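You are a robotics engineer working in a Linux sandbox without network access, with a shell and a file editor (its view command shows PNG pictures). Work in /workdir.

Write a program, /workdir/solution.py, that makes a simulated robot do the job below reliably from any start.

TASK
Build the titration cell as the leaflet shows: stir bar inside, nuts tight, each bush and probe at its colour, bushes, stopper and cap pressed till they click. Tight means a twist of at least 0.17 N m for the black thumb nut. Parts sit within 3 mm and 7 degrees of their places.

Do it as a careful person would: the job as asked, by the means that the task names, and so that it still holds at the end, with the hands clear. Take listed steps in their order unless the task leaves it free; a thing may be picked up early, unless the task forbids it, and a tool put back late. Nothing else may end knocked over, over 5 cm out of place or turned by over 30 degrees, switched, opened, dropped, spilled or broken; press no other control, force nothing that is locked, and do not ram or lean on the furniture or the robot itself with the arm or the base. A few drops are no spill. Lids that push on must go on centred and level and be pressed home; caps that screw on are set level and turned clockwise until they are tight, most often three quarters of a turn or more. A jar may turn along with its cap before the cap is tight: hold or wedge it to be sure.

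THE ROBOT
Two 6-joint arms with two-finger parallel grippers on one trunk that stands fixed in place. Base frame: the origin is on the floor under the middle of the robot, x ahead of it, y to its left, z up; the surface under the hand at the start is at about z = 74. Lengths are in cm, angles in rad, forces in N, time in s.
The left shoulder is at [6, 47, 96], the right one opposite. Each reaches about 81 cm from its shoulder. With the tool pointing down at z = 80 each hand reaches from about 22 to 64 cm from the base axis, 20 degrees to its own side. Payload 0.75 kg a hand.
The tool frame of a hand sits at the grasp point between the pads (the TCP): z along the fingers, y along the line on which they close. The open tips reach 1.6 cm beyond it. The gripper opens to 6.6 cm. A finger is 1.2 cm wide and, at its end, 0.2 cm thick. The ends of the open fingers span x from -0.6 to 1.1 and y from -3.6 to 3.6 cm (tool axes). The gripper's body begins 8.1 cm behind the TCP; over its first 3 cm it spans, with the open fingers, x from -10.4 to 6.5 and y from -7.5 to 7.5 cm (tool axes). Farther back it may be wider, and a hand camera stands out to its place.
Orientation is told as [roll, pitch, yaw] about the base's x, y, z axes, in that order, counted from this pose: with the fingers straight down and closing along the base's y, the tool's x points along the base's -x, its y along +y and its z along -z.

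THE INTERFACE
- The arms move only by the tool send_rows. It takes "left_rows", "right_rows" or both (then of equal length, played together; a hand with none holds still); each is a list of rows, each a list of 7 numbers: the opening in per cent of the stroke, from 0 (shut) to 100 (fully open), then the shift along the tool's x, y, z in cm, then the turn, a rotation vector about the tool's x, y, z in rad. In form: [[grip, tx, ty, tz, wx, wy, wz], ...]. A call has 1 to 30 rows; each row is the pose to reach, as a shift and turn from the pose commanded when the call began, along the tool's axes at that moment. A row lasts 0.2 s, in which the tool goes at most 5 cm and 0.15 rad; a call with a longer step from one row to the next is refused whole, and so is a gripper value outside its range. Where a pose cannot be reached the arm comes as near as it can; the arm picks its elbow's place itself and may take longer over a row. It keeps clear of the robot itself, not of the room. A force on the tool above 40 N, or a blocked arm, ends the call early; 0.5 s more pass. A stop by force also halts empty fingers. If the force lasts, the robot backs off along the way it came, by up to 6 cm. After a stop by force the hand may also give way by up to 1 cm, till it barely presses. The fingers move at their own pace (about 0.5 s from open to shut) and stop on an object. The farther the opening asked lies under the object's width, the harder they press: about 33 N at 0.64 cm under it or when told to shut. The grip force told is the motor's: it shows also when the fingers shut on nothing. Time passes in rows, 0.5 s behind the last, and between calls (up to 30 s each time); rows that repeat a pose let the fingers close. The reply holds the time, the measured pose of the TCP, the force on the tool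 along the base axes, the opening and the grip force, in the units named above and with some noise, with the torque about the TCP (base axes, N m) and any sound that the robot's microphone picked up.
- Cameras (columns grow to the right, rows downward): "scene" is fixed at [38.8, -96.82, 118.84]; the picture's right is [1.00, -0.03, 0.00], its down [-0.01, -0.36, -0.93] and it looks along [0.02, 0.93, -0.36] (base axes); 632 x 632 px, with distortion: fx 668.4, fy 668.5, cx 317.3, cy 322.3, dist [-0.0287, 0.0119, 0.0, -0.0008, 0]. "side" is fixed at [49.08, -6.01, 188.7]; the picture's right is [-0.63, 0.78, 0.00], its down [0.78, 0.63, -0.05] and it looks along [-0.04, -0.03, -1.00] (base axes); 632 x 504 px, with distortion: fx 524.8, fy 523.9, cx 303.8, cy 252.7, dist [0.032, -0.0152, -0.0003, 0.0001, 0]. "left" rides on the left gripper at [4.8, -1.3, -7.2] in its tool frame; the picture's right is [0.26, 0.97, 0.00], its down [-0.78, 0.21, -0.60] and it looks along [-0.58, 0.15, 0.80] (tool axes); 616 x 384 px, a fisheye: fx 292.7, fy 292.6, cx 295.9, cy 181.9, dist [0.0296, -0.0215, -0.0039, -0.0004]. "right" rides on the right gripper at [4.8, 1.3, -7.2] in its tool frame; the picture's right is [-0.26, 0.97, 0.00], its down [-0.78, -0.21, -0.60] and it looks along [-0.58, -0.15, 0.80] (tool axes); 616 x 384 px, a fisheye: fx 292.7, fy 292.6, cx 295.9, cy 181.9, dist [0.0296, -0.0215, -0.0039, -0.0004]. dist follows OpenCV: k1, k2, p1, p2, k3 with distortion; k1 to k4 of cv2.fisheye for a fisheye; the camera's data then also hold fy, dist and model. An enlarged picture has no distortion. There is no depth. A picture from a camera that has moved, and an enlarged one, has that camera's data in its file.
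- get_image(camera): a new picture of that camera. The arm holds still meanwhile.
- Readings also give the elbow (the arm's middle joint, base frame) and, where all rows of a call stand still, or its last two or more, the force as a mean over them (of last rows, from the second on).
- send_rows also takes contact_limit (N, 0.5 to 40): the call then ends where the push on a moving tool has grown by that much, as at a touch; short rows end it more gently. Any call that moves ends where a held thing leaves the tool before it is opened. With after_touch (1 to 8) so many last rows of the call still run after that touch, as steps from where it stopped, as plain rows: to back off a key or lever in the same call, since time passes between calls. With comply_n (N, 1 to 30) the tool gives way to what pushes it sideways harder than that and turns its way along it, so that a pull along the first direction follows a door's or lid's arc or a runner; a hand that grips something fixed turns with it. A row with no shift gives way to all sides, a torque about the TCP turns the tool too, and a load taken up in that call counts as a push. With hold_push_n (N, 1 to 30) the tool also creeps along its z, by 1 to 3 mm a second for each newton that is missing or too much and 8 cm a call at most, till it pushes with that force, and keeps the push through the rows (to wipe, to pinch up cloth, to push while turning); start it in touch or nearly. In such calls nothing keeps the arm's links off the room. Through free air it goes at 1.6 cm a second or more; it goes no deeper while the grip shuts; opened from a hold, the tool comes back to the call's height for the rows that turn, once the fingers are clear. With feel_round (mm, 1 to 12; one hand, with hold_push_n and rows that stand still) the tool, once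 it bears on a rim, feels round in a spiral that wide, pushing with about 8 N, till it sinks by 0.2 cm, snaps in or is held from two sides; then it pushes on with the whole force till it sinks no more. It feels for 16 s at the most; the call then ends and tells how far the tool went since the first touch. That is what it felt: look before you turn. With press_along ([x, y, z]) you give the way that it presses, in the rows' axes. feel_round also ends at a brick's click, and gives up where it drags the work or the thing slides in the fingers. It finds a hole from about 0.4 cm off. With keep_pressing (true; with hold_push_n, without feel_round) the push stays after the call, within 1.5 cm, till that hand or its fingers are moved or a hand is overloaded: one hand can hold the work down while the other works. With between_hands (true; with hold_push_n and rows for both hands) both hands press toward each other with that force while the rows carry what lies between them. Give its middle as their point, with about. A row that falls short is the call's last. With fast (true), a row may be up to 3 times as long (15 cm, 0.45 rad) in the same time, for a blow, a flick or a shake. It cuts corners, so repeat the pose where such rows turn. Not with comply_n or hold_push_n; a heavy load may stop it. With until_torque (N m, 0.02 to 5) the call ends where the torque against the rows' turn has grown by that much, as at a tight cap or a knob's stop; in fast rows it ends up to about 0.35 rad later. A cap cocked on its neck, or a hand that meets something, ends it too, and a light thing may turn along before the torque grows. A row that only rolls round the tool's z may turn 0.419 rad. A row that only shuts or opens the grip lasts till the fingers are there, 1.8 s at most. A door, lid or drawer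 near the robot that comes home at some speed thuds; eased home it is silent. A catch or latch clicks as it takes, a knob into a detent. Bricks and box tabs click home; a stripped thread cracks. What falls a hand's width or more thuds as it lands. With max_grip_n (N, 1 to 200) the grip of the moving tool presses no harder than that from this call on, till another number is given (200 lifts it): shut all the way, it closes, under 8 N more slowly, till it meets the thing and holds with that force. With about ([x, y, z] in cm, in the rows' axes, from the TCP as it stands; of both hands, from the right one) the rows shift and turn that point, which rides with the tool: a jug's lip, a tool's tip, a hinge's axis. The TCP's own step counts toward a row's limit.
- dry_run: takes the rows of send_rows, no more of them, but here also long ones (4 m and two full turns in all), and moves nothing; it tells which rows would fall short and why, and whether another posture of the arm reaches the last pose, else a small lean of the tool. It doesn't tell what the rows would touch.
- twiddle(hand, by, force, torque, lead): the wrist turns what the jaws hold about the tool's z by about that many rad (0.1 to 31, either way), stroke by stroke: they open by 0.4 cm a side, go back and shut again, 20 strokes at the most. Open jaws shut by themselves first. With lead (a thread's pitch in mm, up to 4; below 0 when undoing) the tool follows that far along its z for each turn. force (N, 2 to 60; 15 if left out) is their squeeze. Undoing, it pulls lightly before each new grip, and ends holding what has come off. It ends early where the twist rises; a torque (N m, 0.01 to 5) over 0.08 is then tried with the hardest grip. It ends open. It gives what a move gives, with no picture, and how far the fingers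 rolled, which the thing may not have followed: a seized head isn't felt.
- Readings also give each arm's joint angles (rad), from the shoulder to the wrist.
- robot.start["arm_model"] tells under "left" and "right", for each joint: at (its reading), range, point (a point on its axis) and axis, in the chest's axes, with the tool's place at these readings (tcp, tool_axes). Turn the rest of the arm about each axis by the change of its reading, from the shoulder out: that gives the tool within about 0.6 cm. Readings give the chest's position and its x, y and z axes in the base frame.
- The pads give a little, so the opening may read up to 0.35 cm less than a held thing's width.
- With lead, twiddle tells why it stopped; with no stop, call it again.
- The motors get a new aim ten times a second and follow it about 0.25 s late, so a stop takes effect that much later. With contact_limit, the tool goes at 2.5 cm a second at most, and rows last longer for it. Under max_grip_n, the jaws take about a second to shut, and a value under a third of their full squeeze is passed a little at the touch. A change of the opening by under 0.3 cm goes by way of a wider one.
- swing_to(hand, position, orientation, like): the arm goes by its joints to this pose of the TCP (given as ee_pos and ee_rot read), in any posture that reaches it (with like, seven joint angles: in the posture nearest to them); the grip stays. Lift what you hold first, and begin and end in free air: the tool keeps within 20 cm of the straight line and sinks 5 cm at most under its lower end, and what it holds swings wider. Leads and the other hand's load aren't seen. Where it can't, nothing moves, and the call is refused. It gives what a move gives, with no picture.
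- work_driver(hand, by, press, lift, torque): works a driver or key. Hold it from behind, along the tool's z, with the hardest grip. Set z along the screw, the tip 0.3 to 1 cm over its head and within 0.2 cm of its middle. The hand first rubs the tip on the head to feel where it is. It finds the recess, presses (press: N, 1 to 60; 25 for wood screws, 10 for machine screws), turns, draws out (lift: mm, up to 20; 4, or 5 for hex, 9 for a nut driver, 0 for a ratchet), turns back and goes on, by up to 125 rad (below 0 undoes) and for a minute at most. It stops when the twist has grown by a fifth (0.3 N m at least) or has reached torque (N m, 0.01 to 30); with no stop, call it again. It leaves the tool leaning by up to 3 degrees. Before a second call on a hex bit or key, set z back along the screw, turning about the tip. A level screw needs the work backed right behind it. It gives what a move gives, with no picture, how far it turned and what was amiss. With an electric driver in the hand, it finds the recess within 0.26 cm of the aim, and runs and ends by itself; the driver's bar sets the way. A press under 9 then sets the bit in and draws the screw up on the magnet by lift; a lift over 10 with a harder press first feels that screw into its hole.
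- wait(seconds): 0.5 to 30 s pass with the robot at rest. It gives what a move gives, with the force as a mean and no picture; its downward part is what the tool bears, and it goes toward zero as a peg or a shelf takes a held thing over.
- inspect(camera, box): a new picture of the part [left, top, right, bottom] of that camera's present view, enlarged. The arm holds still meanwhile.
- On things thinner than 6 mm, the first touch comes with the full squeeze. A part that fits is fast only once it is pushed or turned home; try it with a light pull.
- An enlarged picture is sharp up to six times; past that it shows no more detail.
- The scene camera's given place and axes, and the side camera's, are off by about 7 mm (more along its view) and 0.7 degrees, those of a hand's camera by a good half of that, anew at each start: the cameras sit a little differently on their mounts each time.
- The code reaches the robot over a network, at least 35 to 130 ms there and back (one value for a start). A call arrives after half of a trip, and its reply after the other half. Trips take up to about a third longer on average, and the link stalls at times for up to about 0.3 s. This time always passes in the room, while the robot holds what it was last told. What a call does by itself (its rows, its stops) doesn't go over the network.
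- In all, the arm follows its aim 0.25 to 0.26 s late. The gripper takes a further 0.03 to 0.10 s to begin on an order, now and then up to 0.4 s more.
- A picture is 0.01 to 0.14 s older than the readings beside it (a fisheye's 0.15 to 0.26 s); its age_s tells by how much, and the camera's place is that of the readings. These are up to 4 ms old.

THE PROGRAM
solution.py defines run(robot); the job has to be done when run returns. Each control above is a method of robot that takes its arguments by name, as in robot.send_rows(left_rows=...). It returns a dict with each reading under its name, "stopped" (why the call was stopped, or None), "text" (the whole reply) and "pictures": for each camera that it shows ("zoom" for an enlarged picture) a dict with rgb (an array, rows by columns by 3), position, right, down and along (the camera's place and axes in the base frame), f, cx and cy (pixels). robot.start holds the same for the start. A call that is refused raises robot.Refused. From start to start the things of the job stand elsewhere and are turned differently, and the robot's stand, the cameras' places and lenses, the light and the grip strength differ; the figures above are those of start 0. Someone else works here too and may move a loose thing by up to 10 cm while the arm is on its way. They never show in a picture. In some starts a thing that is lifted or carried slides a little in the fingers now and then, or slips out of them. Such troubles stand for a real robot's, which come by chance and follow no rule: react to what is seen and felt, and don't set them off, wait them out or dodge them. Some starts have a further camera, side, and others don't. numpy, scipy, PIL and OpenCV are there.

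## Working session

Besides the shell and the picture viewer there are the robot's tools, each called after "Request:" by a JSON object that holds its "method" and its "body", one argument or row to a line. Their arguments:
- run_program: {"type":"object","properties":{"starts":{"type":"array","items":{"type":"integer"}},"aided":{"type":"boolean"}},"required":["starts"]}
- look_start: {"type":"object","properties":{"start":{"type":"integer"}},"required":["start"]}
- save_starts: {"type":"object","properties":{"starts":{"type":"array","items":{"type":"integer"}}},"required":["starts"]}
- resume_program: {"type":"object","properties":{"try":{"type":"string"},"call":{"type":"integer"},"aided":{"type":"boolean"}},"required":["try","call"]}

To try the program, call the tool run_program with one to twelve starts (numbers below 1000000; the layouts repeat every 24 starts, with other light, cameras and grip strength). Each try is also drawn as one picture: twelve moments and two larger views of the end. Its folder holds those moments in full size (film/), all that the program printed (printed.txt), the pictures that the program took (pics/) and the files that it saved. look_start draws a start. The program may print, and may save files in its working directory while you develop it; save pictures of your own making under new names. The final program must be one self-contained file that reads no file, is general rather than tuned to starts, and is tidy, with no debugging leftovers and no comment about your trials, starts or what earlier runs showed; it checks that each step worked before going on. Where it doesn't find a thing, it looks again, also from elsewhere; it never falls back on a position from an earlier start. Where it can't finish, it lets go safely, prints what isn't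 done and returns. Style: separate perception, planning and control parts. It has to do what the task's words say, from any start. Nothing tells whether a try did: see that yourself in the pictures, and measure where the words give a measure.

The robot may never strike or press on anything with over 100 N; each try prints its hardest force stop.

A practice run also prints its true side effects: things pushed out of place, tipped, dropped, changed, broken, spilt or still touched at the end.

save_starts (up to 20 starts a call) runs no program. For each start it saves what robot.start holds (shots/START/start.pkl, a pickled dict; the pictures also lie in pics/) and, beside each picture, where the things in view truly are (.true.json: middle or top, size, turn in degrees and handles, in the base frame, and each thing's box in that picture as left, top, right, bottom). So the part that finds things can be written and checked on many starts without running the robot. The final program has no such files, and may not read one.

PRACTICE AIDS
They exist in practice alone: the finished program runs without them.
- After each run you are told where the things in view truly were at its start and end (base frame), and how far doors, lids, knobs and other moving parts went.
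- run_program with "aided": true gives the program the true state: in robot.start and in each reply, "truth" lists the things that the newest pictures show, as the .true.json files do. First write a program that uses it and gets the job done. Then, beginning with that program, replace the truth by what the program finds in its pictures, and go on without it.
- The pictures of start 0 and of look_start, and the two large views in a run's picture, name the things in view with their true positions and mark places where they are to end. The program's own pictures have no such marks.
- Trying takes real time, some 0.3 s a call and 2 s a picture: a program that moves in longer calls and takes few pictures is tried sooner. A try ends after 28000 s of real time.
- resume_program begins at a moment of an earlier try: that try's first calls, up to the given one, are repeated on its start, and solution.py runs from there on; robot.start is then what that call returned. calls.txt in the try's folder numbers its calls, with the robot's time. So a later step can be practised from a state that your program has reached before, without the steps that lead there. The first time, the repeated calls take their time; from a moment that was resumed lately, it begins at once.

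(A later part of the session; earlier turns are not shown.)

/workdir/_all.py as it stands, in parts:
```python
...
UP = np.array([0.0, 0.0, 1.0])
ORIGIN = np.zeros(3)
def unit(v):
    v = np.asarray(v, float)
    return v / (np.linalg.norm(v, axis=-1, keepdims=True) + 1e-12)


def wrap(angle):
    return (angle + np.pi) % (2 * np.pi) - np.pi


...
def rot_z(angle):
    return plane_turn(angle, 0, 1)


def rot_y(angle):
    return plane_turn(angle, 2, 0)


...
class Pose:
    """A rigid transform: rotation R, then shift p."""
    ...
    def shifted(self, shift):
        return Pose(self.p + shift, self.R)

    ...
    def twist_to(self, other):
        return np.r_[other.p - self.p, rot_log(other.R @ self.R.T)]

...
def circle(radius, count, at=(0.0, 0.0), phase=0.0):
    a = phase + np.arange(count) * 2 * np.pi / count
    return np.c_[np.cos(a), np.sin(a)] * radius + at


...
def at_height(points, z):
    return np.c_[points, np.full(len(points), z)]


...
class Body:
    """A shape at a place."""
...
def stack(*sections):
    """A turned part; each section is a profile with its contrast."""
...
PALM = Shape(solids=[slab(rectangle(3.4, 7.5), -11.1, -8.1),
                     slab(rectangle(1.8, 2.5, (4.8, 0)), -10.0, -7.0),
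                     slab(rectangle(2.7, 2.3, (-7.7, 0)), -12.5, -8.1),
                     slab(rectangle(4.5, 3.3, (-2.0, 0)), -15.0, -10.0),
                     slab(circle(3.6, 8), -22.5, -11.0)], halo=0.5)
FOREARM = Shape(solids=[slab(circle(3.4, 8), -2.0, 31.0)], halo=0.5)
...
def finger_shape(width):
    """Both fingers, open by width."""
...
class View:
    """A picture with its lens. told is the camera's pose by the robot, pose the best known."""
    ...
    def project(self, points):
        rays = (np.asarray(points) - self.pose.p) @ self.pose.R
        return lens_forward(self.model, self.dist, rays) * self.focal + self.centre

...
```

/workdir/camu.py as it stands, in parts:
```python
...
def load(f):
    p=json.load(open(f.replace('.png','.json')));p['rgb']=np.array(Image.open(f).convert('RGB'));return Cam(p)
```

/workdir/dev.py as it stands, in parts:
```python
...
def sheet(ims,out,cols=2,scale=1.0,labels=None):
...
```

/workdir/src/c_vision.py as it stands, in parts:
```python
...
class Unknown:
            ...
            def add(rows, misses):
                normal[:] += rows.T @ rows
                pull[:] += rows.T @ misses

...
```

View /workdir/v/a.png

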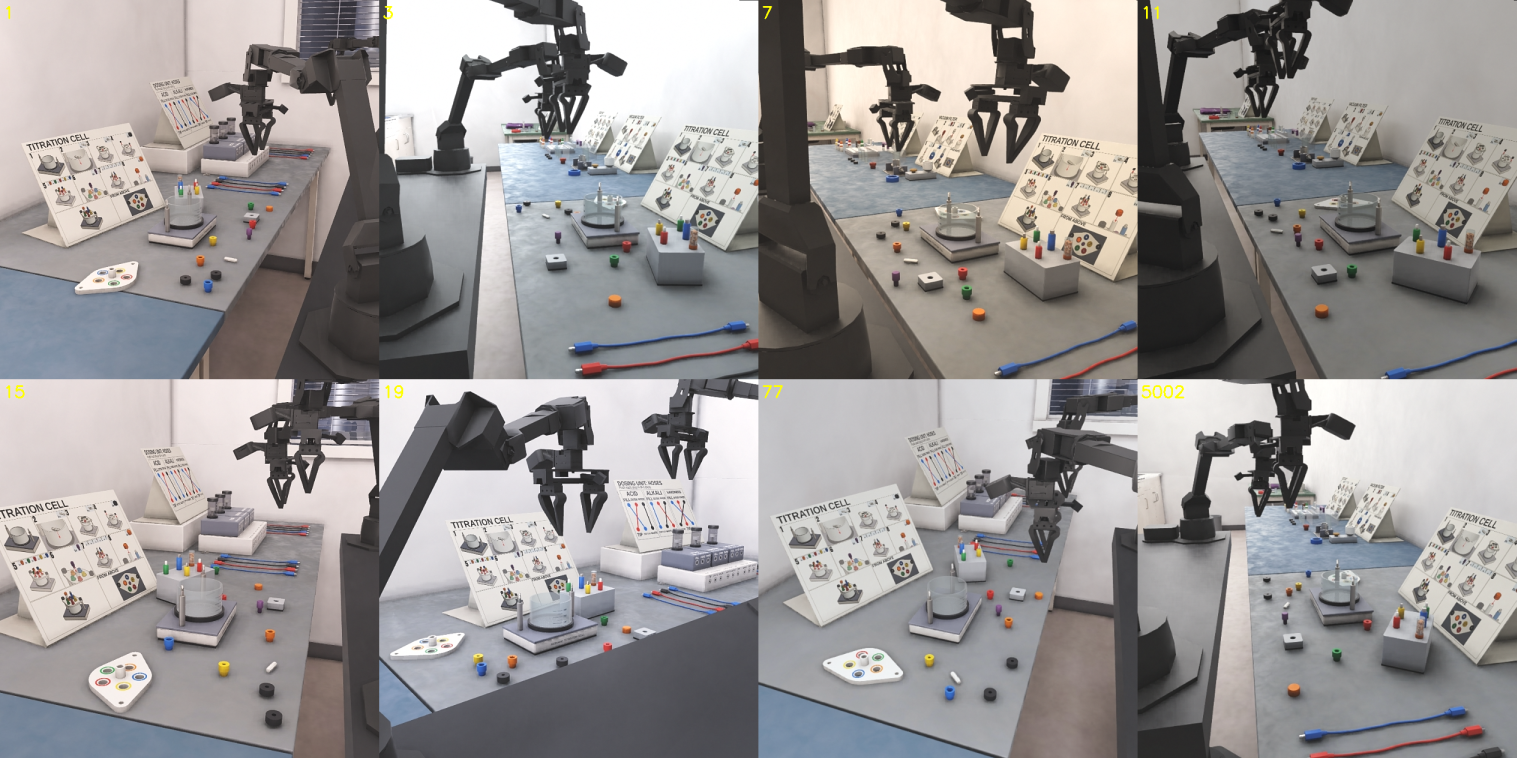

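```bash
cd /workdir; export OMP_NUM_THREADS=1; cat > t9.py <<'E'
from dev import *
ims=[];L=[]
for i in (0,3,16,5002):
    S=pickle.load(open(f'shots/{i}/start.pkl','rb'));v=View(S['pictures']['scene']);im=v.rgb.astype(np.uint8).copy()
    for (x,z),c in (((16,83.3),(255,0,0)),((20,83.3),(0,255,0)),((24,74),(0,0,255)),((20,74),(255,255,0))):
        for p in v.project([[x,y,z] for y in np.arange(-60,61,4)]): cv2.circle(im,(int(p[0]),int(p[1])),2,c,-1)
    for s in (1,-1):
        for p in v.project(np.r_[at_height(circle(10,24,(6,47*s)),84),at_height(circle(7,24,(6,47*s)),91)]): cv2.circle(im,(int(p[0]),int(p[1])),1,(255,0,255),-1)
    ims.append(im);L.append(i)
sheet(ims,'v/a.png',2,0.9,L)
E
python3 t9.py
```

```text
(no output)
```

View /workdir/v/a.png

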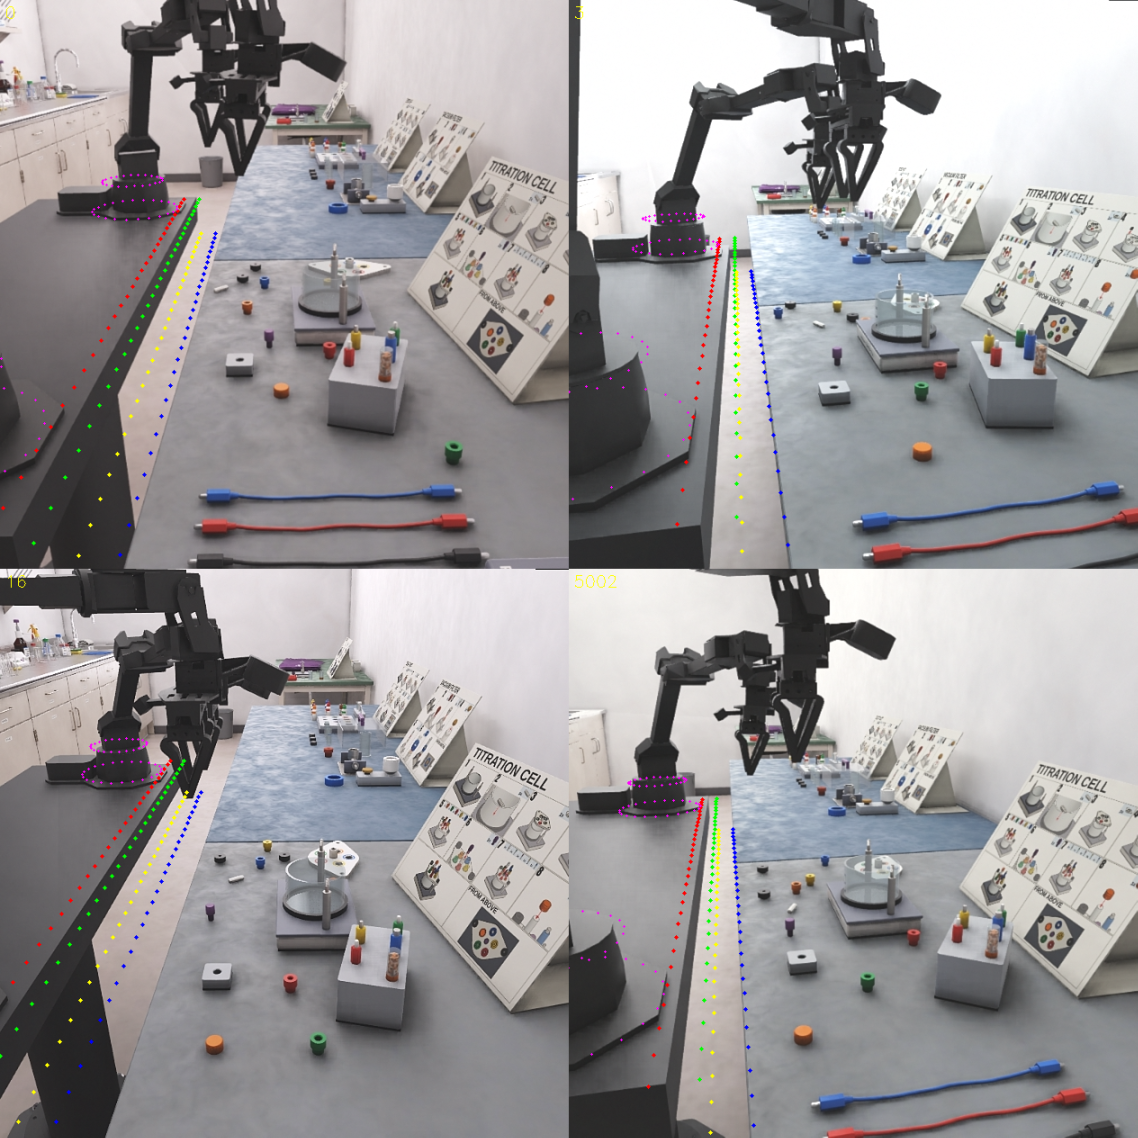

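```bash
cd /workdir; export OMP_NUM_THREADS=1; git init -q . 2>/dev/null; printf 'runs\nshots\nv\npics\nstart0\n*.pkl\n_all.py\n__pycache__\n' > .gitignore
mv src/c_vision.py src/d_vision.py
cat > src/c_linkage.py <<'E'
# ======================================================================================
# Kinematics of an arm
# ======================================================================================

UPPER_ARM = np.array([5.955, 0.0, 30.0])
LOWER_ARM, HAND_LENGTH, LONGEST_REACH = 30.0, 19.975, 59.9
JOINT_LOW = np.array([-3.05, -1.815, 0.035, -3.05, -1.83, -3.05])
JOINT_HIGH = np.array([3.05, 1.222, 3.107, 3.05, 2.2, 3.05])
ELBOW_STRAIGHT = np.arctan2(UPPER_ARM[0], UPPER_ARM[2])
HAND_DOWN = np.diag([-1.0, 1.0, -1.0])


def leaning(lean, heading=0.0):
    """Tool axes with the fingers leaning toward a heading and the camera behind them."""
    return rot_z(heading) @ rot_y(-lean) @ HAND_DOWN


class Linkage:
    """Waist, shoulder, elbow, forearm roll, wrist pitch and wrist roll."""

    TURNS = (rot_z, rot_y, rot_y, rot_z, rot_y, rot_z)
    AXES = (2, 1, 1, 2, 1, 2)
    LINKS = (ORIGIN, ORIGIN, UPPER_ARM, UP * LOWER_ARM, ORIGIN, ORIGIN)
    MASSES = ((1, UPPER_ARM / 2, 0.8), (2, UP * LOWER_ARM / 2, 0.6), (5, (-0.5, 0.0, 6.5), 0.9))

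    def __init__(self, shoulder):
        self.shoulder = shoulder

    def frames(self, q):
        frames = [Pose(self.shoulder)]
        for angle, link, turn in zip(q, self.LINKS, self.TURNS):
            frames.append(Pose(frames[-1](link), frames[-1].R @ turn(angle)))
        return frames[1:]

    def tool(self, q):
        return self.frames(q)[-1] @ Pose(UP * HAND_LENGTH)

    def jacobian(self, q, point):
        """How a point on the tool shifts and how the tool turns, for each joint."""
        frames = self.frames(q)
        axes = np.array([frame.R[:, k] for frame, k in zip(frames, self.AXES)])
        return np.vstack([np.cross(axes, point - [frame.p for frame in frames]).T, axes.T])

    def weight_torques(self, q):
        """The torque of the arm's own weight about each joint, in N m."""
        frames = self.frames(q)
        return sum(-0.0981 * mass * self.jacobian(q, frames[link](at))[2] * (np.arange(6) <= link)
                   for link, at, mass in self.MASSES)

    def solve(self, p, R, near=np.zeros(6)):
        """Joint angles for a tool pose or a stack of them; out of reach, the arm is straight."""
        wrist = p - R[..., 2] * HAND_LENGTH - self.shoulder
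        upper = np.linalg.norm(UPPER_ARM)
        bend = np.arccos(np.clip(((wrist ** 2).sum(-1) - upper ** 2 - LOWER_ARM ** 2)
                                 / (2 * upper * LOWER_ARM), -1, 1))
        waist = np.arctan2(wrist[..., 1], wrist[..., 0])
        dip = (np.arctan2(np.hypot(wrist[..., 0], wrist[..., 1]), wrist[..., 2])
               - np.arctan2(LOWER_ARM * np.sin(bend), upper + LOWER_ARM * np.cos(bend)))
        M = (rot_z(waist) @ rot_y(dip + bend)).swapaxes(-1, -2) @ R
        roll, spin = np.arctan2(M[..., 1, 2], M[..., 0, 2]), np.arctan2(M[..., 2, 1], -M[..., 2, 0])
        pitch = np.arccos(np.clip(M[..., 2, 2], -1, 1))
        arm = [waist, dip - ELBOW_STRAIGHT, bend + ELBOW_STRAIGHT]
        plain = np.stack([*arm, roll, pitch, spin], -1)
        flipped = np.stack([*arm, wrap(roll + np.pi), -pitch, wrap(spin + np.pi)], -1)
        nearer = np.abs(plain - near).sum(-1) <= np.abs(flipped - near).sum(-1)
        return np.where(nearer[..., None], plain, flipped)

    def within_reach(self, tool):
        """The tool pose, drawn toward the shoulder as far as it takes to reach it."""
        wrist = tool.p - tool.axis * HAND_LENGTH - self.shoulder
        return tool.shifted(-unit(wrist) * max(0.0, np.linalg.norm(wrist) - LONGEST_REACH))

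    def approach(self, start, goal, point, tolerance, ease):
        """Joint angles near start that bring the tool near goal, by weighted least squares.

        tolerance is the error allowed in the place of a point (tool axes) and in the tool's
        turn, along the base axes; ease is how far each joint may move for as much.
        """
        q, tolerance, ease = start, np.asarray(tolerance), np.broadcast_to(ease, 6)
        for _ in range(4):
            at = self.tool(q) @ Pose(point)
            rows = np.vstack([self.jacobian(q, at.p) / tolerance[:, None], np.diag(1 / ease)])
            misses = np.r_[at.twist_to(goal @ Pose(point)) / tolerance, (start - q) / ease]
            q = q + np.linalg.lstsq(rows, misses, rcond=None)[0]
            q = np.clip(q, JOINT_LOW, JOINT_HIGH)
        return q

    def bodies(self, q, width, side):
        """The fingers, the palm and the forearm."""
        tool = self.tool(q)
        return [Body(f"{side} fingers", finger_shape(round(width, 1)), tool),
                Body(f"{side} palm", PALM, tool), Body(f"{side} forearm", FOREARM, self.frames(q)[2])]
E
cat > t9.py <<'E'
from dev import *
for f in ('runs/008_start0/log.pkl','runs/006_start5/log.pkl'):
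  L=pickle.load(open(f,'rb'));S=pickle.load(open(f'shots/{f[-9]}/start.pkl','rb'))
  for h,sg in(('left',np.array([-1,1,1,-1,1,-1])),('right',np.ones(6))):
    K=Linkage(np.add(S['chest position'],S['arm_model'][h]['point'][1]));E=[]
    for l in L:
        s=l[2];q=np.array(s[h+'_joint angles'])[[0,1,3,4,5,6]]*sg
        T=Pose(s[h+'_ee_pos'],Rotation.from_euler('xyz',s[h+'_ee_rot']).as_matrix()@HAND_DOWN)
        E.append(np.r_[K.tool(q).twist_to(T)*[1,1,1,1e3,1e3,1e3],(K.solve(T.p,T.R,q)-q)*1e3])
    print(h,K.shoulder,np.mean(E,0),np.std(E,0))
print({k:v for k,v in S['pictures']['left'].items() if k!='rgb'})
print(L[5][2]['text'])
print(S['arm_model']['left'])
E
python3 t9.py
```

```text
left [ 6.   46.99 96.  ] [ 0.02 -0.    0.01 -0.45 -1.54  0.68 -0.04 -0.44 -0.09  0.28 -1.04 -0.75] [0.01 0.02 0.02 0.52 1.24 1.13 0.97 0.77 0.54 0.47 0.68 1.56]
right [  6.   -47.01  96.  ] [ 0.01  0.02  0.01  0.76 -0.53 -0.45  0.24 -0.08 -0.02  1.45 -0.75 -0.64] [ 0.03  0.03  0.03  0.99  1.03  1.08  0.8   0.63  0.85 21.97  1.08 21.85]
left [ 6.01 47.02 95.99] [ 0.01 -0.02  0.02  0.04 -0.99  0.24 -0.99 -0.11 -0.38  0.9  -0.39 -1.48] [0.03 0.03 0.04 1.11 1.23 1.1  0.97 1.04 1.69 1.14 1.42 1.14]
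right [  6.01 -46.98  95.99] [ 0.   -0.02  0.01  0.76 -0.43 -0.59 -0.65 -1.16  1.73  0.32 -1.34 -0.13] [0.03 0.03 0.04 0.85 1.26 0.8  0.98 1.13 1.85 0.97 1.45 1.37]
{'position': array([ 23.29,   5.55, 115.14]), 'right': array([-0.25,  0.97,  0.01]), 'down': array([0.78, 0.19, 0.6 ]), 'along': array([ 0.57,  0.16, -0.8 ]), 'f': 292.7, 'cx': 295.9, 'cy': 181.9, 'fy': 292.6, 'dist': array([ 0.03, -0.02, -0.  , -0.  ]), 'model': 'fisheye', 'age_s': 0.218}
time: 6.7
left_ee_pos: [61.93, 28.85, 83.65]
left_ee_rot: [-0.018, -0.462, -0.686]
left_ft_force: [15.9, -3.4, -5.0]
left_wrist_torque: [-0.09, 0.31, -0.04]
left_gripper_width: 6.6
left_gripper_force: 0.1
left_joint angles: [0.243, 0.703, 0.0, 1.333, 0.321, 0.714, -0.651]
left_elbow: [29.46, 41.19, 115.3]
right_ee_pos: [34.99, -35.05, 101.36]
right_ee_rot: [-0.004, 0.022, 0.297]
right_ft_force: [7.9, 3.3, 1.7]
right_wrist_torque: [-0.04, 0.27, 0.0]
right_gripper_width: 6.59
right_gripper_force: 0.1
right_joint angles: [0.391, -0.122, 0.0, 1.866, -0.002, 1.421, 0.094]
right_elbow: [8.14, -46.16, 126.53]
chest position: [0.01, 0.02, 95.99]
chest axes: [[1.0, 0.0, 0.0], [0.0, 1.0, 0.0], [0.0, 0.0, 1.0]]
{'at': [1.06884, 0.38502, 0.0, 0.97477, -0.00017, 1.79682, 1.06256], 'range': [[-3.05433, 3.05433], [-1.81514, 1.22173], [0.0, 0.0], [0.03491, 3.10669], [-3.05433, 3.05433], [-1.8326, 2.19911], [-3.05433, 3.05433]], 'point': [[6.0, 47.0, -4.81], [6.0, 47.0, 0.0], [6.0, 47.0, 0.0], [14.07, 32.29, 25.57], [23.48, 15.14, 29.76], [28.19, 6.57, 31.85], [28.11, 6.71, 21.38]], 'axis': [[0.0, 0.0, -1.0], [0.8767, 0.4811, 0.0], [0.0, 0.0, 0.0], [0.8767, 0.4811, 0.0], [-0.4704, 0.8572, -0.2095], [0.8767, 0.4811, 0.0003], [0.007, -0.0132, 0.9999]], 'slides': [False, False, False, False, False, False, False], 'tcp': [28.05, 6.83, 11.88], 'tool_axes':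 [[-1.0, 0.0054, 0.0062], [0.0055, 0.9999, 0.0132], [-0.0062, 0.0132, -0.9999]]}
```

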